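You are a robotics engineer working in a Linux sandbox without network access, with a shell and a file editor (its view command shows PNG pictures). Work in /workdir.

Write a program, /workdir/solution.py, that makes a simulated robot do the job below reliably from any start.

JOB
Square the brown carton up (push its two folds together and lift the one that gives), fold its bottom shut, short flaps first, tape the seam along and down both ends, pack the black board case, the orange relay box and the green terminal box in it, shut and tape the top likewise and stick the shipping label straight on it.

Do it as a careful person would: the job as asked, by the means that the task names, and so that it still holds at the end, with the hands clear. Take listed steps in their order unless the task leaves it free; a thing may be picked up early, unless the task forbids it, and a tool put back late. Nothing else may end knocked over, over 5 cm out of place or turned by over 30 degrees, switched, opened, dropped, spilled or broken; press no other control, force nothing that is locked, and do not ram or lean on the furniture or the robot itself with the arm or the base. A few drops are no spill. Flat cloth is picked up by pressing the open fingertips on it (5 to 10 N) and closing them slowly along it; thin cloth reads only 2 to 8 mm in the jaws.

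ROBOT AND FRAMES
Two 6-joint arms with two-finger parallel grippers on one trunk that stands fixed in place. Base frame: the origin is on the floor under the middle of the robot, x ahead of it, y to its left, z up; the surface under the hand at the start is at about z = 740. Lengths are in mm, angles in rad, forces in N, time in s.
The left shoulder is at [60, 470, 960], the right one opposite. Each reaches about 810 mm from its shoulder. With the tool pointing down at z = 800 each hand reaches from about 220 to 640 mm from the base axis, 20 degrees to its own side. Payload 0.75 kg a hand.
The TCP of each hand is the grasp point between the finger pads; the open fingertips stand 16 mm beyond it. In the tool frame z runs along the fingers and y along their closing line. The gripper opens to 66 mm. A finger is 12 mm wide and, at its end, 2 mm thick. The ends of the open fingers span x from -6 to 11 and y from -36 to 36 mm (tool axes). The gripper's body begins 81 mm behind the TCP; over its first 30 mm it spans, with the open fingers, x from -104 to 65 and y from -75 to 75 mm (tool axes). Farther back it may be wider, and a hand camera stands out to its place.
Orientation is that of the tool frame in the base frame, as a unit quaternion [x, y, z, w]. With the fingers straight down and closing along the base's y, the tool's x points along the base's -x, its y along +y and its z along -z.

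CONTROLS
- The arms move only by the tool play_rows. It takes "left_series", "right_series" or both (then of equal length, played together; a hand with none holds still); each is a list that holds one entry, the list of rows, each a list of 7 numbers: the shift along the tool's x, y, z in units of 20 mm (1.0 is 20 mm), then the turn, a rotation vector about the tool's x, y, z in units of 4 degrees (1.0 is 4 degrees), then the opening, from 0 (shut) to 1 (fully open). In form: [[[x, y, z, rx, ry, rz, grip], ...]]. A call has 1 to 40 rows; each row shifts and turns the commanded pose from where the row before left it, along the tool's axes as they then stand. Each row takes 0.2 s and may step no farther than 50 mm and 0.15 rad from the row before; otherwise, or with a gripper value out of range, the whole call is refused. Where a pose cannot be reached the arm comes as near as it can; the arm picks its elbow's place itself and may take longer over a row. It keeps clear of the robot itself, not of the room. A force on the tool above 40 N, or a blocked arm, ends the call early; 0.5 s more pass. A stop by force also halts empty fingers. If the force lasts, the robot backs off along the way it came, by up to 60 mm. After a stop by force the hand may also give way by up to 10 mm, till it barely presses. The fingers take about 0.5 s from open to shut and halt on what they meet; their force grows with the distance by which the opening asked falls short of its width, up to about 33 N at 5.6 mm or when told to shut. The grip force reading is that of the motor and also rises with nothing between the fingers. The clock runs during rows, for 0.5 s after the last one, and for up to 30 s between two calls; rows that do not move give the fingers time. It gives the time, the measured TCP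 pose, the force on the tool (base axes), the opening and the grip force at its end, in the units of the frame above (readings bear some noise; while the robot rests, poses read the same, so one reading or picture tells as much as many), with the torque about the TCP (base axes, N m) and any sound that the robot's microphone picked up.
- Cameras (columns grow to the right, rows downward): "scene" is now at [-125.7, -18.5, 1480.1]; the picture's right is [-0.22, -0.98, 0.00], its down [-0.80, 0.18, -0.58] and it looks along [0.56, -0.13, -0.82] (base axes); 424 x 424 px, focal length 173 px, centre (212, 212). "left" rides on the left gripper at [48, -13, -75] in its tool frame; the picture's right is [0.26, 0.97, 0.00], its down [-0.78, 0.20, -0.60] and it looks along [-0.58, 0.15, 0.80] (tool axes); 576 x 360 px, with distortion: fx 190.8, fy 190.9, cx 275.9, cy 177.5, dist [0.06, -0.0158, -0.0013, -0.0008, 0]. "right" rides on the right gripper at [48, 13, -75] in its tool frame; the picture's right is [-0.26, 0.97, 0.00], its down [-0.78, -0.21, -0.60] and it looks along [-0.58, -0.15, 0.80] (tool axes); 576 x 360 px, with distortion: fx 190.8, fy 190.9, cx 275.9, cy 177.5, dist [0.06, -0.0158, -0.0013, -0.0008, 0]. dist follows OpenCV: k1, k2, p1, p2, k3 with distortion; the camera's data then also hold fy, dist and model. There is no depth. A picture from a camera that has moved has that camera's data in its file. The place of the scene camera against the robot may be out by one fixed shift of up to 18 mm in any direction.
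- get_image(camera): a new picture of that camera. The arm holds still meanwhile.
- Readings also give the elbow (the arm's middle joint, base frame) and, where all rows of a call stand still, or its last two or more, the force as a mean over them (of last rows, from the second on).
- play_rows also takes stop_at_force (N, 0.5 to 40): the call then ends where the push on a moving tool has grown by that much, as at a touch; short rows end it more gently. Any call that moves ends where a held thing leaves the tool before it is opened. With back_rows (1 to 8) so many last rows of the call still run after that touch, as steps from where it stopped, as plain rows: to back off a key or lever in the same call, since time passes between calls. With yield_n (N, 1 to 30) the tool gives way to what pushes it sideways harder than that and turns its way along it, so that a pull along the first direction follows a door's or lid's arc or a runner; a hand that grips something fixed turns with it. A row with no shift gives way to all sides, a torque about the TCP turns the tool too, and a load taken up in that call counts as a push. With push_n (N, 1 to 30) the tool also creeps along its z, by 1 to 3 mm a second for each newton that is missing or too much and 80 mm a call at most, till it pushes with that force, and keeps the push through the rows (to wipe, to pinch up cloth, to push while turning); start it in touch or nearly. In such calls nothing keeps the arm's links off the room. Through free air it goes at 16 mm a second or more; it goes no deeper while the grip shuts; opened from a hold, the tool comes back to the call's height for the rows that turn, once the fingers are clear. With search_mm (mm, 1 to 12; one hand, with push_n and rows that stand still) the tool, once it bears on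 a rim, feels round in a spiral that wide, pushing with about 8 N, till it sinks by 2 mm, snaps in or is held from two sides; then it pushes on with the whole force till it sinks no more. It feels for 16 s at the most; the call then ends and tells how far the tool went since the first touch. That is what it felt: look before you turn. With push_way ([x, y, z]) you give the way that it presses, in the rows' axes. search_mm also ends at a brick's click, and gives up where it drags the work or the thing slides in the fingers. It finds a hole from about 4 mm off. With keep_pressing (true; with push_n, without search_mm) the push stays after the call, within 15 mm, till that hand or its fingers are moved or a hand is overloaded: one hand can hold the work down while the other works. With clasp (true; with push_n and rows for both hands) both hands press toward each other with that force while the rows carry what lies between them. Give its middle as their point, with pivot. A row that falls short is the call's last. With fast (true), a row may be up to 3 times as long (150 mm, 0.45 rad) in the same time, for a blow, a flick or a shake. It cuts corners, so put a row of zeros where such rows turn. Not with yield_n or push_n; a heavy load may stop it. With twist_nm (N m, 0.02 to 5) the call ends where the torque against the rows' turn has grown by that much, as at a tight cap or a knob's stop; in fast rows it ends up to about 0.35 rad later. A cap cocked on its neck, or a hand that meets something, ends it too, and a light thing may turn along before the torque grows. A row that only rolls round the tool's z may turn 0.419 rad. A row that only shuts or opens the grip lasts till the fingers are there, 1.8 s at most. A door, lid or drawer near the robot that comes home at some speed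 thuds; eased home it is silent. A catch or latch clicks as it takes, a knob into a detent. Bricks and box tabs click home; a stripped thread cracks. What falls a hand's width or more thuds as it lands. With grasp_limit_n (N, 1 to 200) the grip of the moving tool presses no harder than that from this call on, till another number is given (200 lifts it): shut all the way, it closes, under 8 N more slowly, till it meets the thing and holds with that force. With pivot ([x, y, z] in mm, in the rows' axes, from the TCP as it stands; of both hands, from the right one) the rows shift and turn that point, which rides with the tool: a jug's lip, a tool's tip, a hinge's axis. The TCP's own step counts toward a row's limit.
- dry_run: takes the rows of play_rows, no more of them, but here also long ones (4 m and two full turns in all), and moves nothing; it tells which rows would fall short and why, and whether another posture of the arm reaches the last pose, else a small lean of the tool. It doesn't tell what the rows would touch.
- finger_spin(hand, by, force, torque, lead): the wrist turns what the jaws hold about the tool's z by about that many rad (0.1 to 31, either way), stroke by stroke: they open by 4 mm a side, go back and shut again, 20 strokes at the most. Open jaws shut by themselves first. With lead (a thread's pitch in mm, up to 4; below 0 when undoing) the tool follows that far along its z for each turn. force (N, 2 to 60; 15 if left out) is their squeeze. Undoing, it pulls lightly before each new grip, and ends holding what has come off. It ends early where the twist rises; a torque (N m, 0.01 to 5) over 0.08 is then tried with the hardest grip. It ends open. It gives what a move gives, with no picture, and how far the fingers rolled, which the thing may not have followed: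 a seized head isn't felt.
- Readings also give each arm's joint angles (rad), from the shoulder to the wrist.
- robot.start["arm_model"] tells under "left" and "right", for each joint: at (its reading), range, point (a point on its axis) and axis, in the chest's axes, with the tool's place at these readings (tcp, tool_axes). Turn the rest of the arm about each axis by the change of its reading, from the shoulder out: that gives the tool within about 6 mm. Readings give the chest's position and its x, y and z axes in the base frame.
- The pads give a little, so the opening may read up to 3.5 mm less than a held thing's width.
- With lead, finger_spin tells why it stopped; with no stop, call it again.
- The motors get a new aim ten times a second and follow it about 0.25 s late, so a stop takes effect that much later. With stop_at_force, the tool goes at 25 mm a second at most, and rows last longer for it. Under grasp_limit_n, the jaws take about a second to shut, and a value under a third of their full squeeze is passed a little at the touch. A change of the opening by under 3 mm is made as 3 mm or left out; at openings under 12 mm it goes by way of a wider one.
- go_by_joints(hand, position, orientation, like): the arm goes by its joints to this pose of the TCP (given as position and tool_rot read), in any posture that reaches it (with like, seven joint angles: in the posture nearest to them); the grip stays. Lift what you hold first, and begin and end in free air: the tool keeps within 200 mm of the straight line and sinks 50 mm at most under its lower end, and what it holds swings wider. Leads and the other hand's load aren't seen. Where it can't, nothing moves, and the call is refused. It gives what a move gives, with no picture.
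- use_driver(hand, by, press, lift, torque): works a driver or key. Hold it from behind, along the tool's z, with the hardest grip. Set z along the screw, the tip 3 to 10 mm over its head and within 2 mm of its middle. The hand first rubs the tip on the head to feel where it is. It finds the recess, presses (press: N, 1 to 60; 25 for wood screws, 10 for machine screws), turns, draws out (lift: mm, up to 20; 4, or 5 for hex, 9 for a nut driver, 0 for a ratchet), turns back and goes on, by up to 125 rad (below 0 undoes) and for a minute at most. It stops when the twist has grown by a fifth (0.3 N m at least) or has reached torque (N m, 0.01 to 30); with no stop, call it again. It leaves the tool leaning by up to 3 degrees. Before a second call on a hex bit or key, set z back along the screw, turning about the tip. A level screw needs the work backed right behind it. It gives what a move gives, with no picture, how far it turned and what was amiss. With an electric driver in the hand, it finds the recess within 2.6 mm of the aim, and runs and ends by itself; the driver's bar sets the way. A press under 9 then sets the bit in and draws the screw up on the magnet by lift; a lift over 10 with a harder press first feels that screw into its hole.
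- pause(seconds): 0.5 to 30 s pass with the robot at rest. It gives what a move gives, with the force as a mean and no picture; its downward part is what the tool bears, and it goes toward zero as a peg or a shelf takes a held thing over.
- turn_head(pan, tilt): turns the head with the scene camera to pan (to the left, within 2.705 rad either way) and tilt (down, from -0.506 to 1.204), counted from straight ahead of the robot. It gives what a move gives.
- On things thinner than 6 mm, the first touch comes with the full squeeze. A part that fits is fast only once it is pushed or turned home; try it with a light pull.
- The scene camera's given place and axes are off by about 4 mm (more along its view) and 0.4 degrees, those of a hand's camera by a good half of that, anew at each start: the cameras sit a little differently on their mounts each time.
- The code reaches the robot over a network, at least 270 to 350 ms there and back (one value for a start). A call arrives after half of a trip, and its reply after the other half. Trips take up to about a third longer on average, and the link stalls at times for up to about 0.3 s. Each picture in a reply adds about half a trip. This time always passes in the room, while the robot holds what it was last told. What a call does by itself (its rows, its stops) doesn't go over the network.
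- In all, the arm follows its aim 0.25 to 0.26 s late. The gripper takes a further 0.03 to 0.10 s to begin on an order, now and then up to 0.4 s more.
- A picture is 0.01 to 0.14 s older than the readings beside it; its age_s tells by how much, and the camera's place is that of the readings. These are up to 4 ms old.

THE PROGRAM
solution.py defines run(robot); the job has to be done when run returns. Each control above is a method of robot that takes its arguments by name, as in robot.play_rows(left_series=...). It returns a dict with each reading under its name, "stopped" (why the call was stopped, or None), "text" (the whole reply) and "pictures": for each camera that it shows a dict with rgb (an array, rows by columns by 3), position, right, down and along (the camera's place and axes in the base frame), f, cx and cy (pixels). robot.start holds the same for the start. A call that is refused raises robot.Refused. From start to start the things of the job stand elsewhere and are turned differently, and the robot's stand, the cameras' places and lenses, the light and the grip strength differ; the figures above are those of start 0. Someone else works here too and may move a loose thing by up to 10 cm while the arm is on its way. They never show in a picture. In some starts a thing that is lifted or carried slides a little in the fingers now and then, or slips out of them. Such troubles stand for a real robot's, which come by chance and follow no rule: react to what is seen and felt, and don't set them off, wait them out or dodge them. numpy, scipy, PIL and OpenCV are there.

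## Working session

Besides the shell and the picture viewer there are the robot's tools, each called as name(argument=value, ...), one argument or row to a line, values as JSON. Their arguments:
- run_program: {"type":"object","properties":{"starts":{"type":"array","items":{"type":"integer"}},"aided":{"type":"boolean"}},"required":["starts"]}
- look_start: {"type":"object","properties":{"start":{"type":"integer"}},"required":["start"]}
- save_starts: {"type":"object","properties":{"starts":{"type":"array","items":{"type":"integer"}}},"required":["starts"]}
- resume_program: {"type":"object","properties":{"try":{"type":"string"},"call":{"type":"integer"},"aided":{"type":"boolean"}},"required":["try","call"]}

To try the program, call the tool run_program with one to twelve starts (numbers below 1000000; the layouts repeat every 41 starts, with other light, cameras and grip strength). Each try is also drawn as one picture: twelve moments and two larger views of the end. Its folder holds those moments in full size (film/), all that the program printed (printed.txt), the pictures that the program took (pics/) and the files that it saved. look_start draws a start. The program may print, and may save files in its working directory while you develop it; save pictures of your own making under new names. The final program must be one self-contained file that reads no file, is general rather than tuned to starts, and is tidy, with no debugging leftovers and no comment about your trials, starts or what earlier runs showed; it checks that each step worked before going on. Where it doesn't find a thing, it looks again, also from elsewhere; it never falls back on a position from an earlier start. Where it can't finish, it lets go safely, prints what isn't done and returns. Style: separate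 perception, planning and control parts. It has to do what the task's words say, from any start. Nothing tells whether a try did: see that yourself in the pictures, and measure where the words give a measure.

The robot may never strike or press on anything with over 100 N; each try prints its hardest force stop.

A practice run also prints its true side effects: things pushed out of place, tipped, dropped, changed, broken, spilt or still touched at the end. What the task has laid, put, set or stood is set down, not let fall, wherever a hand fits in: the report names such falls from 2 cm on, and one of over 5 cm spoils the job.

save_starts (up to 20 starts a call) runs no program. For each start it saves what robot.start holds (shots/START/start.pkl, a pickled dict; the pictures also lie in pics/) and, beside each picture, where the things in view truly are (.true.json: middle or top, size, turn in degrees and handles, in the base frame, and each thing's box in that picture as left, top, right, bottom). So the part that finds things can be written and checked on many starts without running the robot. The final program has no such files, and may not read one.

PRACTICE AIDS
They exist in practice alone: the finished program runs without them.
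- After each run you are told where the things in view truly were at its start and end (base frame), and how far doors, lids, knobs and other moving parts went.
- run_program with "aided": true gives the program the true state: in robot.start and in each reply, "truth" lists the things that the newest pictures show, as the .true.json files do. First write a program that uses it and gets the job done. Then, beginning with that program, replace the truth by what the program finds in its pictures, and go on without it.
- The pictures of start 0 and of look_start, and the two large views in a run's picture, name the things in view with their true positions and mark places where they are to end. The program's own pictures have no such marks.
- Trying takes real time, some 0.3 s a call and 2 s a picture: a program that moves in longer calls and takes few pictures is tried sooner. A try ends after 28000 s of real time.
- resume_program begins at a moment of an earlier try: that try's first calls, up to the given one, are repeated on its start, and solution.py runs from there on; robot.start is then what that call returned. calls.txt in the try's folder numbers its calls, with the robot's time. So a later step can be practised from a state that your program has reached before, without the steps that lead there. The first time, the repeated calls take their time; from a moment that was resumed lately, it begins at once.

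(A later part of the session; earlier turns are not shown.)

```bash
cd /workdir && cat src/moves.py
```

```text
# ---------------------------------------------------------------- planning: the moves of each step
# A plan is a list of stages, each the arguments of one Rig.move. A first stage is reached through free air.
NO_PUSH = np.zeros(3)
LEVEL = vec(1, 1, 0)
GUN_WEIGHT = 5.5 * Z
SLOTS = dict(zip(BOXES, ((-66, -22), (66, 22), (0, 0))))     # where along the carton a box goes, and the hand's lean there


def leaning(toward, degrees):
    """The tool's z when the hand leans that far from upright, toward a side."""
    return -np.cos(np.radians(degrees)) * Z - np.sin(np.radians(degrees)) * toward


def slanting(*leans):
    """The tool's z when the hand leans toward several sides at once, each a side and degrees."""
    return unit(-Z - sum(np.tan(np.radians(degrees)) * toward for toward, degrees in leans))


def fingertips(point, R, pressing=NO_PUSH):
    """The tool pose with the axes R whose fingertips, pressing that way, touch the point."""
    return Pose(point - R @ (vec(2, 0, 16) + vec(6, 2, 0) * np.tanh(4 * pressing @ R)), R)


def against(waypoints, down, share=1.0):
    """The pushes with which the other hand keeps the carton in place against those of the waypoints."""
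    return [-share * LEVEL * push - down * Z for _, push in waypoints]


def plan_dragging(hand, spot, start, end):
    """A hand presses on a spot of the flat carton and draws it along."""
    first, last = (resting(*place) @ spot for place in (start, end))
    home = LEVEL * (SHOULDER[hand] - (first + last) / 2)
    R = axes(leaning(unit(home), np.interp(np.linalg.norm(home), (420, 620), (15, 42))), x=SENSE[hand] * np.cross(home, Z))
    way = [fingertips(resting(*place) @ spot, R, -Z) for place in np.linspace(start, end, 5)]
    return [{hand: (way[0].shifted(70 * Z), 0)}, {hand: [way[0].shifted(14 * Z), way[0], -8 * Z], "pace": 8},
            {hand: way[1:], "pace": 10}, {hand: [NO_PUSH, way[-1].shifted(70 * Z)], "pace": 12}]


def together(plans):
    return [functools.reduce(dict.__or__, stages) for stages in zip(*plans)]


def squared(carton):
    """What squaring makes of a lying carton."""
    return carton.but(place=place_of(resting(*carton.place) @ Pose(np.interp(carton.angle, (15, 75), (40, 0)) * X)), angle=88)


def plan_squaring(carton, most=143):
    """Push the two folds together, lift the right one and fold it over to `most` degrees, so that it springs back to square."""
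    base = resting(*carton.place)
    along, across = base.R[:, :2].T

    def stop(s, z, angle):
        return fingertips(base @ vec(s, 0, z), axes(leaning(-along, np.interp(angle, (40, 80), (25, 38))), x=-across))

    def fork(s, z):
        R = axes(leaning(along, 30), x=-across)
        return fingertips(base @ vec(s, 0, z), R).shifted(np.sign(R[2, 1]) * OPEN / 2 * R[:, 1])

    def fold(angle):
        return LENGTH / 2 + WIDTH * np.cos(np.radians(angle)), BOARD + WIDTH * np.sin(np.radians(angle))

    def stage(*angles, easing=None):
        left, right = [], []
        for angle, ease in zip(angles, easing or [1] * len(angles)):
            (s, z), shift = fold(angle), np.ptp(np.interp((carton.angle, angle), (15, 75), (0, 40)))
            force = ease * np.interp(angle, (8, 15, 25, 35, 45, 60, 85, 95), (18, 16, 12, 8, 6, 5, 5, 4))
            down = np.interp(angle, (75, 85, 95, 105, 115, 120), (0, 3, 5, 3, 2, 1)) * (easing is None)
            left.append((stop(shift - np.interp(angle, (30, 85, 115, 145), (112, 115, 215, 275)),
                              np.interp(angle, (20, 60, 85, 115), (3, 5, 5, 135)), angle),
                         force * np.interp(angle, (75, 90), (1, 0)) * along))
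            right.append((fork(s + shift, z), -force * base.R @ unit(vec(s + LENGTH / 2, 0, z)) - down * Z))
        return dict(left=None if easing else left, right=right, pace=10)

    s, z = fold(carton.angle)
    plan = [dict(left=(stop(-125, 70, carton.angle), 0), right=(fork(s + 20, z + 72), OPEN)),
            dict(left=stop(-122, 14, carton.angle), right=fork(s + 12, z + 12), pace=12),
            dict(left=stop(-120, 3, carton.angle), right=fork(s + 10, z + 0.5), pace=4, settle=True),
            dict(left=stop(-112, 3, carton.angle), right=fork(s, z + 0.5), pace=4), stage(carton.angle)]
    for angles in ((8,), (15,), (25,), (35, 45, 60), (75, 85, 95, 105, 115), np.linspace(120, most, 4)):
        if max(angles) > carton.angle:
            plan.append(stage(*(angle for angle in angles if angle > carton.angle)))
    plan.append(stage(*np.linspace(most - 8, most - 56, 5), easing=(0.75, 0.5, 0.25, 0, 0)) | dict(pace=8))
    return plan + [dict(left=stop(-220, 200, 90), right=fork(190, 190), pace=15)]


def plan_pinching(carton, along, lean, camera):
    """The right hand takes the back flap by its faces, with its camera above (1) or below (-1)."""
    flap = carton.flap(BACK, carton.upper[BACK])
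    z = flap.R @ vec(-np.sin(np.radians(lean)), -np.cos(np.radians(lean)), 0)
    tool = Pose(flap @ vec(along, FLAP - 17, 0) - 16 * z, axes(z, x=camera * flap.R[:, 1]))
    return [dict(right=(tool.shifted(30 * flap.R[:, 1]).backed(20), 30)), dict(right=tool, pace=8, settle=True),
            dict(right=0, rest=3, holds=BOARD)]


def standing_poses(carton, goal, shares, lift):
    """The carton's poses on its way from lying to standing on its open top flaps."""
    poses = [carton.pose.toward(goal.pose, share) for share in shares]
    for pose, tilt in zip(poses, np.radians(90 * np.array(shares))):
        pose.p[2] = BENCH + lift + BOTTOM_UP * np.sin(tilt) + (WIDTH / 2 + BOARD) * np.cos(tilt)
    return poses


def plan_standing(carton, goal):
    pinching = plan_pinching(carton, 25, 52, 1)
    grip = carton.pose.inv() @ pinching[1]["right"]

    def stage(shares, lift, pace):
        return dict(right=[pose @ grip for pose in standing_poses(carton, goal, shares, lift)], pace=pace)

    return pinching + [stage([0], 20, 6), stage(np.linspace(0.1, 0.5, 5), 20, 12), stage(np.linspace(0.6, 1, 5), 20, 12),
                       stage([1], 3, 4) | dict(holds=BOARD)]


def plan_shifting(carton, tool, goal):
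    """The right hand, at tool on the back flap, takes the standing carton to the goal."""
    end = goal.pose @ carton.pose.inv() @ tool
    lift = 15 * Z * (carton.stance == BOTTOM_UP)
    return [dict(right=[(tool.shifted(lift), NO_PUSH), end.shifted(lift), end], pace=8, turn=2, holds=BOARD)]


def on_flap(carton, side, fold, out, along, R, share=0.8, outside=1):
    """Fingertips on an upper flap, `out` from its crease, and the push that bends the crease that far."""
    flap = carton.flap(side, fold)
    pressing = outside * flap.R[:, 2]
    moment = share * (350 if side in (LEFT, RIGHT) else 520) * np.clip(outside * fold / 12, 0, 1)
    return fingertips(flap @ vec(along, out, -outside * BOARD / 2), R, pressing), moment / out * pressing


def from_end(carton, side, lean):
    outward = -carton.wall(side).R[:, 2]
    return axes(leaning(outward, lean), x=outward)


SHORT_FOLDS = (((0, 62, 1), (12, 62, 1), (30, 62, 1)), ((45, 60, 0.8), (60, 58, 0.8)), ((80, 52, 0.7), (97, 49, 0.6)))


def plan_left_flap(carton):
    """While the right hand holds the back flap, the left one straddles it, folds the left flap in and takes the hold over."""
    carton = carton.but(place=place_of(carton.pose @ Pose((1.5 + WIDTH / 2 * np.cos(np.radians(carton.angle))) * X)), angle=90)

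    def at(fold, out, share):
        return on_flap(carton, LEFT, fold, out, (WIDTH + BOARD) / 2, from_end(carton, LEFT, 48), share)

    ways = [[at(*fold) for fold in folds] for folds in SHORT_FOLDS]
    return ([dict(left=(at(-22, 62, 0)[0], 50))] + [dict(left=way, right=against(way, 4), pace=8) for way in ways]
            + [dict(left=0, rest=2, holds=BOARD), dict(right=(30, NO_PUSH), rest=1)])


def leaned_flap(carton, tool, fold):
    """Where a tool that pinches the upright back flap is when that has been folded so far."""
    return carton.flap(BACK, fold) @ carton.flap(BACK, 0).inv() @ tool


def plan_right_flap(carton, holder):
    """The right hand folds the right flap in; the left one, at holder, leans the back flap over both short ones."""
    def at(fold, out, share):
        return on_flap(carton, RIGHT, fold, out, np.interp(fold, (20, 70), (-15, 10)), from_end(carton, RIGHT, 45), share)

    ways = [[at(*fold) for fold in folds] for folds in SHORT_FOLDS]
    return ([dict(right=(at(-22, 62, 0)[0], 0))] + [dict(right=way, left=against(way, 7), pace=8) for way in ways]
            + [dict(left=[(leaned_flap(carton, holder, fold), -7 * Z) for fold in (10, 20, 30, 38)], turn=3),
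               dict(right=(ways[-1][-1][0].backed(90), NO_PUSH), pace=12)])


def plan_front_flap(carton, holder):
    """The right hand folds the front flap down and keeps it there; the left one lets go of the back flap."""
    outward, rightward = -carton.wall(FRONT).R[:, 2], carton.pose.R[:, 0]

    def at(fold, out, lean, share):
        z = slanting((outward, lean), (rightward, 40))
        return on_flap(carton, FRONT, fold, out, -35, axes(z, y=np.cross(z, rightward)), share)

    ready, released = at(-20, 62, 25, 0)[0], leaned_flap(carton, holder, -10)
    ways = [[at(*fold) for fold in folds] for folds in (((0, 62, 25, 1), (12, 62, 25, 1), (30, 62, 25, 1)),
                                                        ((45, 60, 22, 0.8), (60, 58, 18, 0.8)), ((75, 55, 12, 0.8), (90, 52, 8, 0.8)))]
    return ([dict(right=(ready.shifted(min(carton.upper[FRONT], 0) * (0.2 * Z - 1.3 * outward)), 0)), dict(right=ready, pace=8)]
            + [dict(right=way, left=against(way, 7), pace=8) for way in ways]
            + [dict(right=-15 * Z, left=(released, NO_PUSH)), dict(left=30, rest=1), dict(left=released.backed(80), pace=12)])


def astride_seam(carton, fold):
    """The open left hand with one fingertip on the back flap; when that is down, the other is on the front flap."""
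    flap, out = carton.flap(BACK, fold), np.interp(fold, (20, 45, 70, 90), (60, 55, 48, 42.6))
    R = from_end(carton, LEFT, 45)
    return (Pose(flap @ vec(-55, out, -BOARD / 2) - 34 * carton.pose.R[:, 1] - R @ vec(8, 0, 16), R),
            416 / out * np.clip((fold - 15) / 25, 0, 1) * flap.R[:, 2])


def plan_back_flap(carton):
    """The left hand folds the back flap down and holds both long flaps."""
    ready = astride_seam(carton, 5)[0]
    ways = [[astride_seam(carton, fold) for fold in folds] for folds in ((20, 35, 50), (65, 80, 90))]
    return ([dict(left=(ready.shifted(40 * Z), OPEN)), dict(left=ready, pace=10, settle=True)]
            + [dict(left=way, right=against(way, 15, 0.5), pace=8) for way in ways] + [dict(left=-22 * Z, right=-5 * Z)])


def plan_holding(carton):
    """The left hand presses both long flaps down, which have been folded before."""
    tool = astride_seam(carton, 90)[0]
    return [dict(left=(tool.shifted(85 * Z), OPEN)), dict(left=(tool.shifted(25 * Z), -12 * Z), pace=6),
            dict(left=(tool, -22 * Z), pace=6)]


def plan_steadying(carton, across, force):
    """The shut left hand presses on the shut carton near a left corner."""
    R = axes(leaning(carton.pose.R @ rot(Z, -42 * (across > 0)) @ -X, 58 if across > 0 else 45), x=-Z)
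    tool = fingertips(carton.top @ vec(-95, across, 0), R, -Z)
    return [dict(left=(tool.shifted(30 * Z), 0)), dict(left=tool, pace=6), dict(left=-force * Z)]


def gun_rolled(gun, roll, lift=0):
    """The gun rolled up on the edge of its side plate."""
    return gun.turned(rot(gun.R[:, 0], roll), gun @ vec(141, -62, 0)).shifted(lift * Z)


def plan_gun_grasp(gun, roll):
    tool = gun @ GUN_GRIP
    tool = tool.turned(rot(gun.R[:, 0], roll), tool.p).shifted(0.3 * (roll - 6) * Z)
    return [dict(right=(tool.backed(70), 42)), dict(right=tool.backed(8), pace=10, settle=True), dict(right=tool, pace=5),
            dict(right=0, rest=3, holds=22)]


def plan_gun_sliding(gun, goal, roll):
    grasp = plan_gun_grasp(gun, roll)
    end = goal @ gun.inv() @ grasp[2]["right"]
    return grasp + [dict(right=(end, 2 * Z), pace=8, turn=2, holds=22), dict(right=(42, NO_PUSH), rest=2),
                    dict(right=end.backed(70), pace=12)]


def gun_over(roller, way, pitch):
    """The gun on edge with its roller at that point, going that way; its nose points back (0), down (90) or ahead (180)."""
    nose = leaning(way, 90 - pitch)
    R = np.column_stack([nose, np.cross(np.cross(Z, way), nose), np.cross(Z, way)])
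    return Pose(roller - R @ ROLLER, R)


def roller_at(carton, grip, s, z, pitch, push=(0, 0), lead=0):
    """The waypoint for the roller s along the seam, leftward, and z above it; lead makes up for the grip's give."""
    way = -carton.pose.R[:, 0]
    tool = gun_over(carton.top.p + s * way + z * Z, way, pitch) @ grip
    return tool.turned(rot(np.cross(Z, way), -lead), tool.p), GUN_WEIGHT + push[0] * way + push[1] * Z


def gun_carrying(gun, carton, grip):
    """The waypoints between the gun's place and the carton's right end; the gun stays on edge, where it pivots least."""
    lifted = gun_rolled(gun, 60, 20) @ grip
    return [(lifted, GUN_WEIGHT), lifted.turned(rot(Z, -10), lifted.p).shifted(10 * Z),
            gun_over(vec(540, -600, BENCH + 100), rot(Z, 140) @ X, 25) @ grip, roller_at(carton, grip, -220, 10, 100)]


def plan_gun_lifting(gun, carton):
    return [dict(right=[(gun_rolled(gun, roll) @ GUN_GRIP, 3 * Z) for roll in (20, 30, 45, 60)], turn=4),
            dict(right=gun_carrying(gun, carton, GUN_GRIP) + [roller_at(carton, GUN_GRIP, -165, -8, 142)], holds=22)]


def plan_gun_return(carton, grip, gun):
    """From above the carton to just over the gun's place."""
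    return [dict(right=[roller_at(carton, grip, -150, 70, 95)] + gun_carrying(gun, carton, grip)[::-1], holds=22)]


def plan_gun_laying(gun, grip, roll):
    tool = gun @ grip
    tool = tool.turned(rot(gun.R[:, 0], roll), tool.p).shifted(0.7 * roll * Z)
    return [dict(right=(gun_rolled(gun, 60, 20) @ grip, GUN_WEIGHT), pace=10), dict(right=(gun_rolled(gun, 60) @ grip, 3 * Z), pace=5),
            dict(right=[gun_rolled(gun, angle) @ grip for angle in (45, 30, 20)] + [(tool, NO_PUSH)], turn=4),
            dict(right=42, rest=2), dict(right=tool.backed(70), pace=12)]


def rolling(carton, grip, hold, *strokes, resist=True):
    """Stages for strokes of the roller, while the left hand holds the carton down and, if it resists, against them."""
    ways = [[roller_at(carton, grip, *point) for point in stroke] for stroke in strokes]
    return [dict(right=way, left=against(way, hold, resist), pace=6, turn=3, holds=22) for way in ways]


def plan_taping_end(carton, grip, side):
    """Roll the tape down an end, then take the roller off: up onto the top at the right end, away over the blade at the left."""
    way, pitch, hold = (-1, 142, 22) if side == RIGHT else (1, 28, 18)
    depth = 62 if carton.stance == BOTTOM_UP else 52

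    def pressed(z, down=3.4):
        return 124 * way, z, pitch, (-8 * way, -down), -2 * way

    leaving = ([[(-136, 7 - depth, 142), (-136, 5, 125), (-128, 24, 110), (-104, 22, 98)]] if side == RIGHT else
               [[(135, 4 - depth, 40)], [(190, 2 - depth, 70), (240, 12 - depth, 88)]])
    return ([dict(right=roller_at(carton, grip, 138 * way, -9, pitch), pace=8, turn=3, settle=True)]
            + rolling(carton, grip, hold, [(127 * way, -9, pitch), pressed(-11, 2.4)], [pressed(-17), pressed(-35)], [pressed(-depth)])
            + rolling(carton, grip, hold, *leaving))


def plan_taping_seam(carton, grip, side):
    """Roll the tape along the right or the left half of the seam."""
    if side == RIGHT:
        return rolling(carton, grip, 22, [(-104, 22, 98)], [(-104, 13, 98, (0, -3), -1), (-104, 10, 98, (0, -11), -2)],
                       [(-90, 10, 104, (3, -11))], [(5, 10, 104, (3, -11))], resist=False)
    return rolling(carton, grip, 18, [(100, 10, 104, (3, -11))], [(102, 20, 100), (125, 20, 70), (136, 5, 40), (138, -9, 28)])


def plan_gun_leaving(carton, grip):
    return [dict(right=[roller_at(carton, grip, 200, 50, 80), roller_at(carton, grip, 100, 70, 85)], holds=22)]


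def turning_pose(carton, goal, share, lift):
    """The carton on its way over: the axes that it has when upright."""
    tilt, flip = np.radians(180 * share), Pose(R=rot(X, 180))
    pose = (carton.pose @ flip).toward(goal.pose @ flip, min(1, 2.5 * share)) @ Pose(R=rot(X, 180 * share))
    pose.p[2] = BENCH + lift + (BOTTOM_UP if share < 0.5 else UPRIGHT) * abs(np.cos(tilt)) + (WIDTH / 2 + BOARD) * np.sin(tilt)
    return pose


def plan_turning(carton, goal):
    """Clasp the carton by its ends, lift it and turn it over."""
    def stage(shares, lift, push=10, gap=0, opening=OPEN, **manner):
        for hand in HANDS:
            manner[hand] = []
            for share in shares:
                hold = turning_pose(carton, goal, share, lift) @ Pose(12 * Z, rot(X, 20 * (hand == "left")))
                inward, tilt = -SENSE[hand] * hold.R[:, 0], np.radians(14 * (2 * share - 1))
                R = axes(np.cos(tilt) * inward - np.sin(tilt) * hold.R[:, 2], x=-hold.R[:, 2])
                manner[hand].append((fingertips(hold.p - (LENGTH / 2 + BOARD + gap) * inward, R, inward), opening, push * inward))
        return manner

    return ([stage([0], 25, 0, 30), stage([0], 0, 0, 15, settle=True), stage([0], 0, 0, pace=6), stage([0], 0), stage([0], 15, pace=6)]
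            + [stage(shares, 15, pace=10, turn=3) for shares in np.linspace(0.05, 1, 20).reshape(4, 5)]
            + [stage([1], 1, pace=4), stage([1], 1, 0), stage([1], 25, 0, 30, pace=8), stage([1], 90, 0, 40)])


def plan_splaying(carton):
    """While the right hand holds the back flap, the left one bends the front flap out, which makes room for packing."""
    inward = carton.wall(FRONT).R[:, 2]
    R = axes(slanting((inward, 5), (-carton.pose.R[:, 0], 46)), x=-inward)

    def way(*folds):
        return [on_flap(carton, FRONT, fold, 62, 45, R, share, -1) for fold, share in folds]

    ready = way((0, 0))[0][0].shifted(18 * inward)
    ways = [way((0, 1), (-12, 1), (-24, 1)), way((-36, 1), (-48, 1)), way((-60, 1)), way((-50, 0.4), (-35, 0), (-15, 0))]
    return ([dict(left=(ready.shifted(40 * Z), 0)), dict(left=ready, pace=10)]
            + [dict(left=points, right=against(points, 6), pace=6) for points in ways]
            + [dict(left=ways[-1][-1][0].shifted(50 * Z), right=NO_PUSH)])


def box_grip(end, lean, camera, offset, height=10):
    """The tool's pose on a box: leaning toward an end, its camera on that side (1) or the other, offset away from that end."""
    return fingertips(vec(-end * offset, 0, height), axes(leaning(end * X, lean), x=camera * end * X))


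def packing_grip(box, end):
    return box_grip(end, 22, 1, box.size[0] / 2 - 16, 12)


def plan_picking(hand, box, pose, grip):
    tool = pose @ grip
    return [{hand: (tool.shifted(65 * Z), OPEN)}, {hand: tool.shifted(28 * Z), "pace": 10, "settle": True}, {hand: tool, "pace": 6},
            {hand: 0, "rest": 2, "holds": box.size[1]}, {hand: (tool.shifted(50 * Z), 1.5 * Z), "pace": 10, "holds": box.size[1]}]


def plan_placing(hand, box, pose, grip):
    tool = pose @ grip
    return [{hand: tool.shifted(50 * Z)}, {hand: tool.shifted(12 * Z), "pace": 10, "settle": True, "holds": box.size[1]},
            {hand: tool, "pace": 4}, {hand: (OPEN, NO_PUSH), "rest": 2}, {hand: tool.shifted(65 * Z)}]


def in_carton(carton, box, grip, x, lean, lift):
    """The pose of a box that lies across the carton, x along it and rolled by lean, with the fingers near the front wall."""
    pose = Pose((0, box.size[0] / 2 - 63, 0), rot(Z, 90 * np.sign(grip.R[0, 0])))
    pose = pose.turned(rot(Y, -lean), pose @ grip @ vec(2, 0, 16))
    lowest = points_on(placed(pose, box.hull))[:, 2].min()
    return carton.pose @ pose.shifted(vec(x, 0, lift - lowest + SUNK + BOARD / 2 - HEIGHT / 2))


def plan_packing(carton, box, grip):
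    (x, lean), width = SLOTS[box], box.size[1]
    above, inside, *down = (in_carton(carton, box, grip, share * x, tilt * lean, lift) @ grip
                            for share, tilt, lift in ((0, 0, 190), (0, 0, 45), (0.5, 0.8, 25), (1, 1, 10), (1, 1, 2)))
    return [dict(right=(above, 1.5 * Z)), dict(right=inside, pace=10, holds=width), dict(right=down[:2], pace=6, turn=3),
            dict(right=down[2], pace=4), dict(right=(width + 12, NO_PUSH), rest=3), dict(right=down[2].backed(28), pace=6),
            dict(right=[inside, above], pace=12)]


def label_grip(pitch, turn):
    """The tool's pose on the label's end, fingers above and below; the hand comes from turn degrees to the left."""
    R = rot(Y, pitch) @ rot(Z, -turn) @ axes(X, x=Y)
    return fingertips(vec(14 - LABEL.size[0] / 2, 0, 0), R)


def plan_label_taking(feeder, turn):
    label = feeder @ LABEL_ON_FEEDER
    tool, out = label @ label_grip(15, turn), -label.R[:, 0]
    return [dict(left=(tool.backed(45), 24)), dict(left=tool.backed(20), pace=8, settle=True), dict(left=tool, pace=6),
            dict(left=0, rest=3), dict(left=tool.shifted(40 * out + 12 * Z), pace=5),
            dict(left=[tool.shifted(70 * out + 55 * Z), tool.shifted(70 * out + 110 * Z)], pace=8)]


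def label_goal(carton):
    return carton.top @ Pose(30 * Y)


def over_label(label, s, z, opening, force=0):
    """The right hand's fingertips z above the laid label and s along it."""
    return fingertips(label @ vec(s, 0, z), axes(leaning(label.R[:, 0], 35), x=label.R[:, 0])), opening, -force * Z


def plan_label_laying(label, turn):
    """The left hand lays the label from its drooping end on; the right one holds it while the left one slips out."""
    def held(s, z, pitch):
        return (label @ label_grip(pitch, turn)).shifted(label.R @ vec(s, 0, z))

    return ([dict(left=held(14, 75, 15), right=over_label(label, 105, 55, 50))]
            + [dict(left=held(*point), pace=5) for point in ((13, 48, 15), (7, 30, 18), (2, 15, 21), (0, 3, 23))]
            + [dict(right=[over_label(label, 40, 20, 50), over_label(label, 40, 0, 50), over_label(label, 40, 0, 50, 6)], pace=6),
               dict(right=[over_label(label, 40, 8, 50), over_label(label, 5, 12, 50), over_label(label, 5, 0, 50, 6)], pace=6),
               dict(left=(held(0, 9, 23), 12), rest=2), dict(left=held(0, 11, 23).shifted(-35 * label.R[:, 0]), pace=4),
               dict(left=held(-80, 60, 23)), dict(right=over_label(label, 5, 25, 50))])


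def plan_label_pressing(label):
    """The right hand draws its fingertips over the whole label."""
    return [dict(right=[over_label(label, -52, 12, opening), over_label(label, -52, 0, opening, 6),
                        over_label(label, 52, 0, opening, 6), over_label(label, 52, 12, opening)], pace=8)
            for opening in (64, 36, 10)] + [dict(right=over_label(label, 80, 70, OPEN))]
```

```bash
cd /workdir && cat src/control.py src/eyes.py src/hands.py
```

```text
# ---------------------------------------------------------------- control: the soft arms
SAG = np.radians(vec(0, 0.15, 0.125, 0.42, 0.1, 0))         # rad a joint gives per N m of the arm's weight
DRAG = np.radians(vec(0.09, 0.15, 0.35, 0.18, 0.2, 0.22))   # rad a joint trails its aim, by friction
LOAD_DRAG = np.radians(vec(0, 0.088, 0, 0, 0, 0))           # and that much more per N m
GIVE = np.radians(vec(0.75, 0.22, 0.14, 0.55, 0.3, 0))      # rad a joint gives per N m of a push


class Arm:
    """One arm: where it truly is, and what must be commanded to bring it to a true pose."""

    def __init__(self, hand, reading):
        self.hand = hand
        self.zero = np.zeros(6)        # the true joint angles less the read ones
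        self.trim = np.zeros(6)        # the learnt rest of the tracking error
        self.read(reading)
        self.opening = min(OPEN, self.gap)
        self.stand()

    def read(self, reading):
        self.q_read = np.delete(np.array(reading[self.hand + "_joint angles"], float), 2)
        self.gap = reading[self.hand + "_finger_gap"]

    def stand(self):
        """Take the place where the arm stands for its goal; what the robot aims at is then only roughly known."""
        self.goal, self.push = self.q, NO_PUSH
        self.heading = np.zeros(6)     # the way each joint last went
        self.aim, self.exact = tool_pose(self.hand, self.q_read), False

    def calibrate(self, zero):
        self.goal, self.zero = self.goal + zero - self.zero, zero

    @property
    def q(self):
        return self.q_read + self.zero

    @property
    def pose(self):
        return tool_pose(self.hand, self.q)

    @property
    def target(self):
        return tool_pose(self.hand, self.goal)

    def holds(self, width):
        return max(width / 3, width - 5) < self.gap < width + 5

    def command(self, q, push):
        """Take q as the next goal, pushing with that force there, and give the pose to command for it."""
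        self.heading = np.clip(self.heading + (q - self.goal) / np.radians(0.15), -1, 1)
        self.goal, self.push = q, push
        torques = weight_torques(self.hand, q)
        lead = (DRAG + LOAD_DRAG * np.abs(torques)) * self.heading - SAG * torques - self.trim
        lead += GIVE * joint_torques(self.hand, q, [(5, self.target @ (12 * Z), push)])
        return tool_pose(self.hand, q - self.zero + lead)

    def learn(self):
        """Take the present miss into the trim, so that the next command makes it good."""
        miss = self.q - self.goal
        large = np.abs(miss) > np.radians(0.07)
        self.trim = np.clip(self.trim + miss * large, -0.06, 0.06)
        self.heading = np.where(large, -np.sign(miss), self.heading)


class Rig:
    """Both arms and the cameras."""

    def __init__(self, robot):
        self.robot = robot
        self.arms = {hand: Arm(hand, robot.start) for hand in HANDS}
        self.mounts = dict.fromkeys(HANDS + ("scene",), Pose())     # a camera's true pose in the frame given for it

    def call(self, name, **arguments):
        try:
            reply = getattr(self.robot, name)(**arguments)
        except self.robot.Refused as refusal:
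            raise Trouble(f"{name} was refused: {refusal}") from None
        if "left_position" in reply:
            for arm in self.arms.values():
                arm.read(reply)
        if reply.get("stopped") or "short by" in reply["text"]:
            for hand, arm in self.arms.items():
                if hand + "_series" in arguments or arguments.get("hand") == hand:
                    arm.stand()
            raise Trouble(f"a move ended early: {reply.get('stopped') or 'it was out of reach'}")
        return reply

    def look(self, camera):
        return View(self.call("get_image", camera=camera)["pictures"][camera], self.mounts[camera], self.arms.get(camera))

    def play(self, paths, rest=0):
        """Run equally long lists of (joint angles, opening, push), easing into the end, and rest for some rows."""
        aims = [[(self.arms[hand].command(q, push), opening) for q, opening, push in path] for hand, path in paths.items()]
        arms, steps, rows = [self.arms[hand] for hand in paths], list(zip(*aims)), {hand: [] for hand in paths}
        for step in steps:
            size = np.max([vec(*arm.aim.gap(pose)) / (48, 8.2) for arm, (pose, _) in zip(arms, step)])
            shares = [1 / left for left in range(int(size) + 1, 0, -1)]
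            if step is steps[-1]:
                shares[-1:] = [0.55, 0.67] * int(size > 0.03) + [1] * (1 + rest)
            for arm, (pose, opening) in zip(arms, step):
                for share in shares:
                    via = arm.aim.toward(pose, share)
                    shift = arm.aim.inv() @ via
                    rows[arm.hand].append(np.r_[shift.p / 20, np.degrees(rotvec(shift.R)) / 4, opening / OPEN].round(9).tolist())
                    arm.aim, arm.opening = via, opening
        for first in range(0, len(rows[arms[0].hand]), 40):
            self.call("play_rows", **{hand + "_series": [series[first:first + 40]] for hand, series in rows.items()})

    def move(self, left=None, right=None, pace=20, turn=5, rest=0, settle=False, holds=None):
        """Go in straight lines through waypoints, at most pace mm and turn degrees a row.

        A waypoint is a pose, an opening, a force to push with, or a tuple of these. Then the hands may settle;
        and holds is the width of what the right hand, or else the left one, has to have in its fingers."""
        ways, paths = {}, {}
        for arm, way in zip(self.arms.values(), (left, right)):
            if way is not None:
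                now = (arm.target, arm.opening, arm.push)
                ways[arm.hand], paths[arm.hand] = [now] + waypoints(way, *now), [(arm.goal,)]
        for i in range(max(map(len, ways.values())) - 1):
            legs = {hand: (way[min(i, len(way) - 1)], way[min(i + 1, len(way) - 1)]) for hand, way in ways.items()}
            count = 1 + int(np.max([vec(*a[0].gap(b[0]), np.linalg.norm(b[2] - a[2])) / (pace, turn, 3)
                                    for a, b in legs.values()]) - 1e-3)
            for hand, ((start, _, before), (end, opening, push)) in legs.items():
                for share in np.arange(1, count + 1) / count:
                    q = solve_arm(hand, start.toward(end, share), paths[hand][-1][0])
                    if joint_room(q) < 0:
                        raise Trouble(f"the {hand} arm cannot reach {end.p.round()}")
                    paths[hand].append((q, opening, before + share * (push - before)))
        self.play({hand: path[1:] for hand, path in paths.items()}, rest)
        if settle:
            self.settle(*ways)
        holder = self.arms[list(ways)[-1]]
        if holds and not holder.holds(holds):
            raise Trouble(f"the {holder.hand} fingers read {holder.gap:.0f} mm instead of {holds:.0f} mm")

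    def settle(self, *hands):
        """Make good what the soft joints fall short of the goal; only in free air."""
        for _ in range(3):
            off = [arm for arm in map(self.arms.get, hands) if (vec(*arm.pose.gap(arm.target)) > (1.5, 0.75)).any()]
            for arm in off:
                arm.learn()
            if off:
                self.play({arm.hand: [(arm.goal, arm.opening, arm.push)] for arm in off})

    def swing(self, hand, way, rest=0):
        """Go by the joints through a list of joint angles; rows cannot pass a straight wrist."""
        arm = self.arms[hand]
        arm.trim = np.zeros(6)
        self.play({hand: [(q, arm.opening, NO_PUSH) for a, b in zip([arm.goal] + way, way)
                          for q in np.linspace(a, b, int(np.abs((b - a) * JOINT_PACE).max()) + 2)[1:]]}, rest)

    def jump(self, hand, q):
        """Go to nearby joint angles by the robot's own way; after that, its aim is known exactly."""
        arm = self.arms[hand]
        moved = copy.copy(arm)
        aim = moved.command(q, NO_PUSH)
        self.call("go_by_joints", hand=hand, position=aim.p.tolist(), orientation=Rotation.from_matrix(aim.R).as_quat().tolist(),
                  like=np.insert(q - arm.zero, 2, 0).tolist())
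        arm.goal, arm.heading, arm.push, arm.aim, arm.exact = q, moved.heading, NO_PUSH, aim, True
# ---------------------------------------------------------------- control: looking
THINGS = (FEEDER, GUN) + BOXES


class Eyes:
    """Takes pictures and keeps what is known of the bench up to date with them."""

    def __init__(self, rig, world):
        self.rig, self.world = rig, world

    def seeing(self, view, *wanted):
        """The view, knowing that the arms and all known things but the wanted ones may stand in its way."""
        view = copy.copy(view)
        view.hidden = self.world.blocks(*wanted)
        for hand, arm in self.rig.arms.items():
            view.hidden += finger_blocks(arm.pose, arm.gap) if hand == view.camera else arm_blocks(hand, arm.q, arm.gap)
            view.hidden += self.world.load(hand, arm.pose, *wanted)
        return view

    def views(self, cameras, *wanted):
        return [self.seeing(self.rig.look(camera), *wanted) for camera in cameras]

    def flat_carton(self, view):
        """Search a view of the whole bench for the flat carton."""
        carton, likeness = search_carton(self.seeing(view, Carton), Carton(np.zeros(3)), *WHOLE_BENCH, np.arange(-180, 0, 8.0))
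        if likeness > 0.55:
            self.world.carton = carton
        return likeness > 0.55

    def calibrate(self, views):
        """Learn the joints' zeros and the cameras' mounts from views of the flat carton, and which way round that lies."""
        parts, flat, agreements = calibrate(views, self.world.carton)
        close = [view for view in views if view.camera != "scene"]
        if slot_darkness(close, other_way_round(flat)) > slot_darkness(close, flat):
            parts, flat, agreements = calibrate(views, other_way_round(flat))
        if np.percentile(agreements, 15) < 0.5:
            raise Trouble("the views of the flat carton do not agree")
        for camera, (zero, self.rig.mounts[camera]) in parts.items():
            if camera in HANDS:
                self.rig.arms[camera].calibrate(zero)
        self.world.carton = flat

    def bench(self):
        self.world.map = BenchMap(*self.views(["scene"]), points_on(self.world.blocks(Carton)))

    def carton(self, view, guesses, give=5.0):
        """Find the carton in a view, near one of the states that it may be in."""
        view = self.seeing(view, Carton)

        def starts():
            yield from guesses
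            for guess in guesses:
                yield search_carton(view, guess, guess.place[:2], NEARBY, guess.place[2] + np.arange(-48, 49, 8))[0]

        (carton, _), agree = choose((fit_carton([view], start, give) for start in starts()), lambda fit: fit[1], 0.7)
        if agree > 0.5:
            self.world.carton = carton
        return agree > 0.5

    def thing(self, view, shape):
        """Find a thing on the bench in a view: near where it was, else anywhere."""
        view, last = self.seeing(view, shape), self.world.places.get(shape)
        regions = [WHOLE_BENCH] if last is None else [(last.p[:2], NEARBY), WHOLE_BENCH]
        (pose, _), likeness = choose((search_thing(view, shape, *region) for region in regions), lambda found: found[1], 0.6)
        if likeness > 0.6:
            fitted, agree = fit_thing([view], shape, pose)
            self.world.places[shape] = fitted if agree > 0.5 else pose
        return likeness > 0.6

    def closely(self, shape, hand):
        """Whether a hand's camera shows a thing about where it was; it is then known more exactly."""
        pose, agree = fit_thing(self.views([hand], shape), shape, self.world.places[shape])
        if agree > 0.55:
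            self.world.places[shape] = pose
        return agree > 0.55

    def gun_grip(self):
        """The right tool's pose on the gun in its fingers."""
        own = self.rig.look("right").coarse()
        grip, agree = fit_gun_grip(self.views(["scene", "left"], GUN) + [own], self.rig.arms["right"].pose, self.world.loads["right"][1])
        if agree > 0.35:
            self.world.loads["right"] = GUN, grip
        return self.world.loads["right"][1]

    def share(self, camera, points, paint, *wanted):
        return share_of(self.views([camera], *wanted), points, paint)
# ---------------------------------------------------------------- control: moving through the room
LOW_THINGS = block((200, -1500, 600), (1100, 600, BENCH + 60))          # what may lie on the bench unseen
FAR_THINGS = block((600, -1500, 600), (1100, 600, BENCH + 270))         # and stand at its back


class Hands:
    """Takes the arms through plans, and through free air to where those begin."""

    def __init__(self, rig, world):
        self.rig, self.world, self.arms = rig, world, rig.arms

    def obstacles(self, hand):
        other = self.arms["left" if hand == "right" else "right"]
        return (FURNITURE + [LOW_THINGS, self.world.map.leaflet if self.world.map else FAR_THINGS] + self.world.blocks()
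                + arm_blocks(other.hand, other.goal, other.gap) + self.world.load(other.hand, other.target))

    def travel(self, hand, q, margin=25, rest=0):
        arm, blocks = self.arms[hand], self.obstacles(hand)
        skin = np.vstack([hand_points(arm.gap)] + [points_on([item]) for item in self.world.load(hand, Pose())])
        if arm.goal[4] * q[4] < 0:
            self.rig.swing(hand, find_route(hand, arm.goal, hub(arm.goal), skin, blocks, margin))
            self.rig.jump(hand, hub(q))
        self.rig.swing(hand, find_route(hand, arm.goal, q, skin, blocks, margin), rest)

    def park(self, *hands):
        for arm in map(self.arms.get, hands):
            if not np.allclose(arm.goal, PARK, atol=0.1):
                self.travel(arm.hand, PARK, 40)
            if not arm.exact:
                self.rig.jump(arm.hand, PARK + 0.05 * np.eye(6)[4])

    def approach(self, plan, hands=HANDS):
        """Bring the hands to where a plan begins, in postures that last through it."""
        hands = [hand for hand in hands if course(plan[:1], hand)]
        for hand in hands:
            (path, room), opening = follow_plan(hand, plan), course(plan, hand)[0][1]
            if room <= 0:
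                raise Trouble(f"the {hand} arm cannot reach all the way")
            if hand not in self.world.loads and opening != self.arms[hand].opening:
                self.rig.move(**{hand: opening})
            self.travel(hand, path[0])
        self.rig.settle(*hands)

    def perform(self, plan):
        for stage in plan:
            self.rig.move(**stage)

    def run(self, plan):
        self.approach(plan)
        self.perform(plan[1:])

    def point_camera(self, hand, points, eye):
        """Show some points to a free hand's camera, from near that eye; whether that can be done."""
        q = viewpoint(hand, self.arms[hand].goal, points, eye, self.obstacles(hand))
        if q is not None:
            self.rig.move(**{hand: OPEN})
            self.travel(hand, q, rest=1)
        return q is not None

    def back_off(self, hand, mm=60):
        """Stop pushing, open the fingers a little if they hold something, and draw the hand back."""
        arm = self.arms[hand]
        if arm.gap > arm.opening + 1:
            self.rig.move(**{hand: (arm.gap + 27, NO_PUSH)}, rest=1)
        self.world.loads.pop(hand, None)
        ways = ([arm.target.backed(15 * share), arm.target.backed(mm * share).shifted(mm * (1 - share) * Z)] for share in (1, 0.5, 0))
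        way, _ = choose(ways, lambda way: joint_room(solve_arm(hand, way[-1], arm.goal)), 0.02)
        self.rig.move(**{hand: [(way[0], NO_PUSH), way[1]]}, pace=10)
```

```bash
cd /workdir && cat src/job.py
```

```text
# ---------------------------------------------------------------- control: the job
class Job:
    """The steps of the job. Each looks first, so that it can be tried again from whatever state a failure has left."""

    def __init__(self, robot):
        self.rig, self.world = Rig(robot), World()
        self.eyes, self.hands = Eyes(self.rig, self.world), Hands(self.rig, self.world)
        self.left, self.right = self.rig.arms.values()
        self.layout = None
        self.gun_home = None           # where the gun belongs

    def steps(self):
        return ([("find the carton and learn the arms", self.calibrate), ("find the other things", self.survey),
                 ("square the carton up", self.square_up), ("stand it bottom up", self.stand_up),
                 ("fold its bottom shut", self.shut), ("tape its bottom", self.tape), ("turn it over", self.turn_over),
                 ("open it wide", self.open_wide)] + [(f"pack the {box.name}", functools.partial(self.pack, box)) for box in BOXES]
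                + [("fold its top shut", self.shut), ("tape its top", self.tape), ("put the tape gun back", self.put_gun_back),
                   ("stick the label on", self.stick_label), ("clear the hands", lambda: self.hands.park(*HANDS))])

    def run(self):
        steps = self.steps()
        for index, (_, step) in enumerate(steps):
            try:
                self.persist(step, "right", "left")
            except Trouble:
                return print("Not done:", "; ".join(what for what, _ in steps[index:]))
        print("The carton is packed, taped and labelled.")

    def persist(self, action, *hands, tries=4):
        """Try an action till it works; after each failure these hands let go and withdraw."""
        for left in reversed(range(tries)):
            try:
                return action()
            except Trouble as trouble:
                print("Trouble:", trouble)
                for way_out, hand in itertools.chain(*(((self.unload, hand), (self.hands.back_off, hand)) for hand in hands),
                                                     ((self.hands.park, hand) for hand in hands)):
                    with contextlib.suppress(Trouble):
                        way_out(hand)
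                if not left:
                    raise

    def unload(self, hand):
        """Set down what a hand still holds."""
        shape, grip = self.world.loads.get(hand, (None, None))
        if shape is GUN and self.right.holds(22):
            self.rig.move(right=(self.right.target.shifted(60 * Z), GUN_WEIGHT), pace=8)
            self.lay_gun_down()
        elif shape in BOXES and self.rig.arms[hand].holds(shape.size[1]):
            self.rig.move(**{hand: self.rig.arms[hand].target.shifted(50 * Z)}, pace=10)
            self.set_box_down(hand, shape, self.taken_from)

    # ---- looking for things
    def find(self, name, spot, hands):
        """Look till spot(view) has found it: with the scene camera, again with these hands out of the way, then with theirs."""
        if spot(self.rig.look("scene")):
            return
        self.hands.park(*hands)
        if spot(self.rig.look("scene")):
            return
        for hand in hands:
            for aside in (0, 250, 450):
                middle = vec(450, -100 - SENSE[hand] * aside, BENCH)
                if (self.hands.point_camera(hand, middle + lattice((-130, 130, 2), (-130, 130, 2), (0, 0, 1)), middle + vec(-60, 0, 330))
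                        and spot(self.rig.look(hand))):
                    return
            self.hands.park(hand)
        raise Trouble(f"the {name} is not to be seen")

    def idle(self):
        """The hands that neither hold nor press anything."""
        return [hand for hand, arm in self.rig.arms.items()
                if not (hand in self.world.loads or arm.push.any() or arm.gap > arm.opening + 1)]

    def find_thing(self, shape):
        self.find(shape.name, lambda view: self.eyes.thing(view, shape), self.idle())
        return self.world.places[shape]

    def find_carton(self, *guesses, give=5.0):
        guesses = guesses or [self.world.carton]
        self.world.carton = guesses[0]
        self.find("carton", lambda view: self.eyes.carton(view, guesses, give), self.idle())
        return self.world.carton

    def aim(self, planner, look):
        """Go to where a plan begins and look again, till what it is for is seen where the plan has it. Gives the plan."""
        plan = planner()
        for _ in range(4):
            self.hands.approach(plan)
            look()
            plan = planner()
            if all((vec(*self.rig.arms[hand].target.gap(course(plan, hand)[0][0])) < (20, 12)).all() for hand in HANDS if hand in plan[0]):
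                return plan
        raise Trouble("a thing does not stay in its place")

    def aim_at(self, shape, hand, planner):
        return self.aim(lambda: planner(self.world.places[shape]), lambda: self.eyes.closely(shape, hand) or self.find_thing(shape))

    def aim_at_carton(self, planner):
        return self.aim(lambda: planner(self.world.carton), self.find_carton)

    def calibrate(self):
        self.hands.park(*HANDS)
        self.find("flat carton", self.eyes.flat_carton, HANDS)
        views = self.eyes.views(["scene"], Carton)
        for hand in HANDS:
            for q in calibration_postures(hand, self.world.carton, self.hands.obstacles(hand)):
                self.hands.travel(hand, q, margin=50, rest=1)
                views += self.eyes.views([hand], Carton)
            self.hands.park(hand)
        self.eyes.calibrate(views)

    def survey(self):
        self.find_carton()
        for shape in THINGS:
            self.find_thing(shape)
        self.hands.park(*HANDS)
        self.eyes.bench()
        self.layout = Layout(self.world)

    # ---- small things
    def pick_box(self, hand, box, grip):
        """Take a box with that grip, or the same from its other end if it has been turned."""
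        first = self.world.places[box]

        def planner(pose):
            self.taken_from = pose @ Pose(R=rot(Z, 180 * int(pose.R[:, 0] @ first.R[:, 0] < 0)))
            if grasp_merit(hand, self.taken_from @ grip, self.world.blocks(box)) < -0.5:
                raise Trouble(f"the {box.name} is out of the {hand} hand's reach")
            return plan_picking(hand, box, self.taken_from, grip)

        self.hands.perform(self.aim_at(box, hand, planner))
        self.world.loads[hand] = box, grip
        del self.world.places[box]

    def set_box_down(self, hand, box, goal):
        self.hands.run(plan_placing(hand, box, goal, self.world.loads[hand][1]))
        del self.world.loads[hand]
        self.world.places[box] = goal

    def move_box(self, box, choose_move, good):
        """Move a box, from hand to hand if need be, till its place is good."""
        for _ in range(4):
            if good(self.find_thing(box)):
                return
            move = choose_move()
            if move is None:
                break
            hand, grip, goal = move
            self.pick_box(hand, box, grip)
            self.set_box_down(hand, box, goal)
            self.hands.park(hand)
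        raise Trouble(f"there is no good place for the {box.name}")

    def make_room(self, cloud):
        """Move the gun and the boxes out of a cloud of points."""
        whole = np.vstack([cloud, self.layout.taken])
        if room_for(GUN, self.find_thing(GUN), cloud) < 12:
            self.slide_gun(self.layout.choose_gun_rest(self.world.places[GUN], whole))
        for box in sorted((box for box in BOXES if box in self.world.places), key=lambda box: -self.world.places[box].p[1]):
            self.persist(lambda: self.move_box(box, lambda: self.layout.choose_parking(box, whole),
                                               lambda pose: room_for(box, pose, cloud) > 12), *HANDS, tries=3)

    def grasp_gun(self, planner):
        """The plan for a move of the gun, with the hand at its beginning."""
        plan = self.aim_at(GUN, "right", planner)
        self.gun_home = self.gun_home or self.world.places[GUN]
        return plan

    def slide_gun(self, goal):
        for _ in range(3):
            mm, degrees = self.find_thing(GUN).gap(goal)
            if mm < 15 and degrees < 6:
                return
            self.hands.perform(self.grasp_gun(lambda gun: plan_gun_sliding(gun, goal, 0)))
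            self.world.places[GUN] = goal
            self.hands.park("right")
        raise Trouble("the tape gun does not slide to its place")

    def take_gun(self):
        self.slide_gun(self.layout.choose_gun_rest(self.find_thing(GUN), self.layout.taken))
        self.gun_roll, _ = choose_gun_roll(self.world.places[GUN], self.world.carton)
        plan = self.grasp_gun(lambda gun: plan_gun_grasp(gun, self.gun_roll) + plan_gun_lifting(gun, self.world.carton))
        self.hands.perform(plan[:-2])
        self.gun_rest = self.world.places.pop(GUN)
        self.world.loads["right"] = GUN, GUN_GRIP
        self.hands.perform(plan[-2:])

    def lay_gun_down(self):
        grip = self.world.loads["right"][1]
        self.hands.perform(plan_gun_return(self.world.carton, grip, self.gun_rest))
        self.hands.perform(plan_gun_laying(self.gun_rest, self.eyes.gun_grip(), self.gun_roll))
        del self.world.loads["right"]
        self.world.places[GUN] = self.gun_rest

    def put_gun_back(self):
        self.slide_gun(self.gun_home)

    # ---- the carton
    def drag(self):
        """Drag the flat carton to where it can be squared."""
        for _ in range(8):
            flat = self.find_carton()
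            if self.layout.suits(flat):
                return self.make_room(np.vstack([self.layout.taken, squaring_sweep(flat, self.layout.work)]))
            self.make_room(np.vstack([self.layout.taken, shifting_sweep(flat, flat.place, self.layout.flat)]))
            plan, end = self.layout.choose_drag(self.find_carton())
            self.hands.approach(plan)
            if self.find_carton().pose.gap(flat.pose)[0] < 15:
                self.hands.perform(plan[1:])
                self.world.carton = flat.but(place=end)
            self.hands.park(*HANDS)
        raise Trouble("the flat carton does not come to its place")

    def square_up(self):
        carton = self.world.carton
        carton = self.find_carton(carton, *(carton.but(angle=angle) for angle in (2, 25, 50, 75)), give=10)
        if carton.angle < 10:
            self.drag()
        most = 143 if carton.angle < 55 else min(165, 143 + 1.5 * (88 - carton.angle))

        def planner(carton):
            if carton.angle < 10 and not self.layout.suits(carton):
                raise Trouble("the flat carton has been moved")
            return plan_squaring(carton, most)

        if carton.angle < 76:
            self.hands.perform(self.aim_at_carton(planner))
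            self.hands.park("left")
            carton = self.find_carton(squared(self.world.carton), self.world.carton, give=10)
        if abs(carton.angle - 90) > 14:
            raise Trouble(f"the carton's corner stands at {carton.angle:.0f} degrees")

    def stand_up(self):
        carton = self.world.carton
        standing = carton.but(place=self.layout.work, stance=BOTTOM_UP)
        if self.find_carton(carton, standing).stance == LYING:
            self.hands.perform(self.aim_at_carton(lambda lying: plan_standing(lying, standing)))
            if self.find_carton(standing, carton).stance == LYING:
                raise Trouble("the carton still lies")

    def bring_carton(self, place, *pinch):
        """Take the standing carton by its back flap, unless it is held so already, and bring it to a place."""
        if not self.right.holds(BOARD):
            self.find_carton()
            self.hands.perform(self.aim_at_carton(lambda carton: plan_pinching(carton, *pinch)))
        for _ in range(3):
            carton = self.find_carton()
            goal = carton.but(place=place)
            if (vec(*carton.pose.gap(goal.pose)) < (12, 4)).all():
                return carton
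            self.hands.perform(plan_shifting(carton, self.right.target, goal))
            self.world.carton = goal
        raise Trouble("the carton does not come to its place")

    def shut(self):
        """Fold the upper flaps in, the short ones first; the left hand is left pressing the long ones down."""
        def folded(**flaps):
            upper = dict(zip(("front", "right", "back", "left"), self.world.carton.upper)) | flaps
            return self.find_carton(self.world.carton.but(angle=90, upper=tuple(upper.values())), give=2)

        pinch = (25, 52, 1) if self.world.carton.stance == BOTTOM_UP else (20, 45, -1)
        self.hands.run(plan_left_flap(self.bring_carton(self.layout.work, *pinch)))
        self.hands.back_off("right", 50)
        self.hands.run(plan_right_flap(folded(left=92, back=0), self.left.target))
        self.hands.run(plan_front_flap(folded(right=90, back=38), self.left.target))
        self.hands.run(plan_back_flap(folded(front=90, back=20)))
        self.hands.back_off("right", 90)
        folded(back=90)
        self.check_pressing()

    def check_pressing(self):
        if abs(self.left.pose.p[2] - self.left.target.p[2]) > 15:
            raise Trouble("the flaps do not lie flat")

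    def tape(self):
        """Tape down the right end, along the seam and down the left end."""
        if not self.left.push.any():
            self.find_carton(self.world.carton, self.world.carton.but(upper=(45, 80, 45, 80)))
            self.hands.perform(self.aim_at_carton(plan_holding))
            self.check_pressing()
        self.persist(self.take_gun, "right", tries=3)
        carton = self.find_carton(self.world.carton.but(upper=SHUT_FLAPS), give=2)
        self.hands.perform(plan_taping_end(carton, self.eyes.gun_grip(), RIGHT))
        self.hands.perform(plan_taping_seam(carton, self.eyes.gun_grip(), RIGHT))
        self.hands.back_off("left", 75)
        carton = self.find_carton(give=2)
        self.hands.run(plan_steadying(carton, 62, 18))
        self.hands.perform(plan_taping_seam(carton, self.world.loads["right"][1], LEFT))
        grip = self.eyes.gun_grip()
        self.hands.perform(plan_taping_end(carton, grip, LEFT) + plan_gun_leaving(carton, grip))
        self.hands.back_off("left", 75)
        self.lay_gun_down()
        self.check_tape()

    def check_tape(self):
        carton = self.find_carton(give=2)
        seam, *ends = tape_spots(carton)
        shares = {"seam": self.eyes.share("scene", seam, "tape", Carton)}
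        for hand, spots in zip(HANDS, ends):
            if self.hands.point_camera(hand, spots, carton.top @ vec(240 * SENSE[hand], 0, 40)):
                shares[hand + " end"] = self.eyes.share(hand, spots, "tape", Carton)
        for where, share in shares.items():
            if share < 0.5:
                raise Trouble(f"there is no tape on the {where}")

    def turn_over(self):
        carton = self.world.carton
        if carton.stance == BOTTOM_UP and self.find_carton(carton, turned_over(carton)).stance == BOTTOM_UP:
            self.make_room(turning_sweep(self.world.carton))
            self.hands.perform(self.aim_at_carton(lambda carton: plan_turning(carton, turned_over(carton))))
            if self.find_carton(turned_over(self.world.carton), self.world.carton).stance == BOTTOM_UP:
                raise Trouble("the carton has not turned over")

    def open_wide(self):
        """Bend the front flap out, and bring the carton to where the right hand can reach into it."""
        self.hands.park("left")
        carton = self.world.carton
        if self.find_carton(carton, carton.but(upper=(-32, 0, 0, 0))).upper[FRONT] > -20:
            self.hands.run(plan_splaying(self.bring_carton(self.layout.work, -30, 25, -1)))
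            self.world.carton = self.world.carton.but(upper=(-32, 0, 0, 0))
            self.hands.park("left")
        if self.bring_carton(self.layout.pack, -30, 25, -1).upper[FRONT] > -15:
            raise Trouble("the front flap does not stay out")
        self.hands.back_off("right")

    def pack(self, box):
        def packing(pose):
            return choose_packing_grip(box, pose, self.world.blocks(box) + self.layout.fixed)

        if self.find_carton().pose.gap(self.world.carton.but(place=self.layout.pack).pose)[0] > 30:
            self.open_wide()
        self.move_box(box, lambda: self.layout.choose_handing(box), lambda pose: packing(pose)[1] > 3)
        grip = packing(self.world.places[box])[0]
        self.pick_box("right", box, grip)
        self.hands.perform(self.aim_at_carton(lambda carton: plan_packing(carton, box, grip)))
        del self.world.loads["right"]
        lid = in_carton(self.world.carton, box, grip, SLOTS[box][0], 0, 0) @ (box.size * lattice((-0.3, 0.3, 5), (-0.2, 0.2, 3), (1, 1, 1)))
        if self.eyes.share("right", lid, "print") < 0.3:
            self.hands.park("right")
            if self.eyes.thing(self.rig.look("scene"), box):
                raise Trouble(f"the {box.name} is not in the carton")

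    def stick_label(self):
        carton, feeder = self.find_carton(), self.find_thing(FEEDER)
        turn, _ = choose_label_turn(feeder, carton, carton.blocks())
        plan = self.aim(lambda: plan_label_taking(self.world.places[FEEDER], turn) + plan_label_laying(label_goal(carton), turn),
                        lambda: self.find_thing(FEEDER))
        self.hands.perform(plan[:len(plan_label_taking(feeder, turn))])
        goal = label_goal(self.find_carton())
        plan = plan_label_laying(goal, turn)
        self.hands.approach(plan, ["right"])
        self.hands.perform(plan)
        self.hands.run(plan_steadying(self.world.carton, -45, 12))
        self.hands.perform(plan_label_pressing(goal))
        self.hands.back_off("left")


def run(robot):
    Job(robot).run()
```

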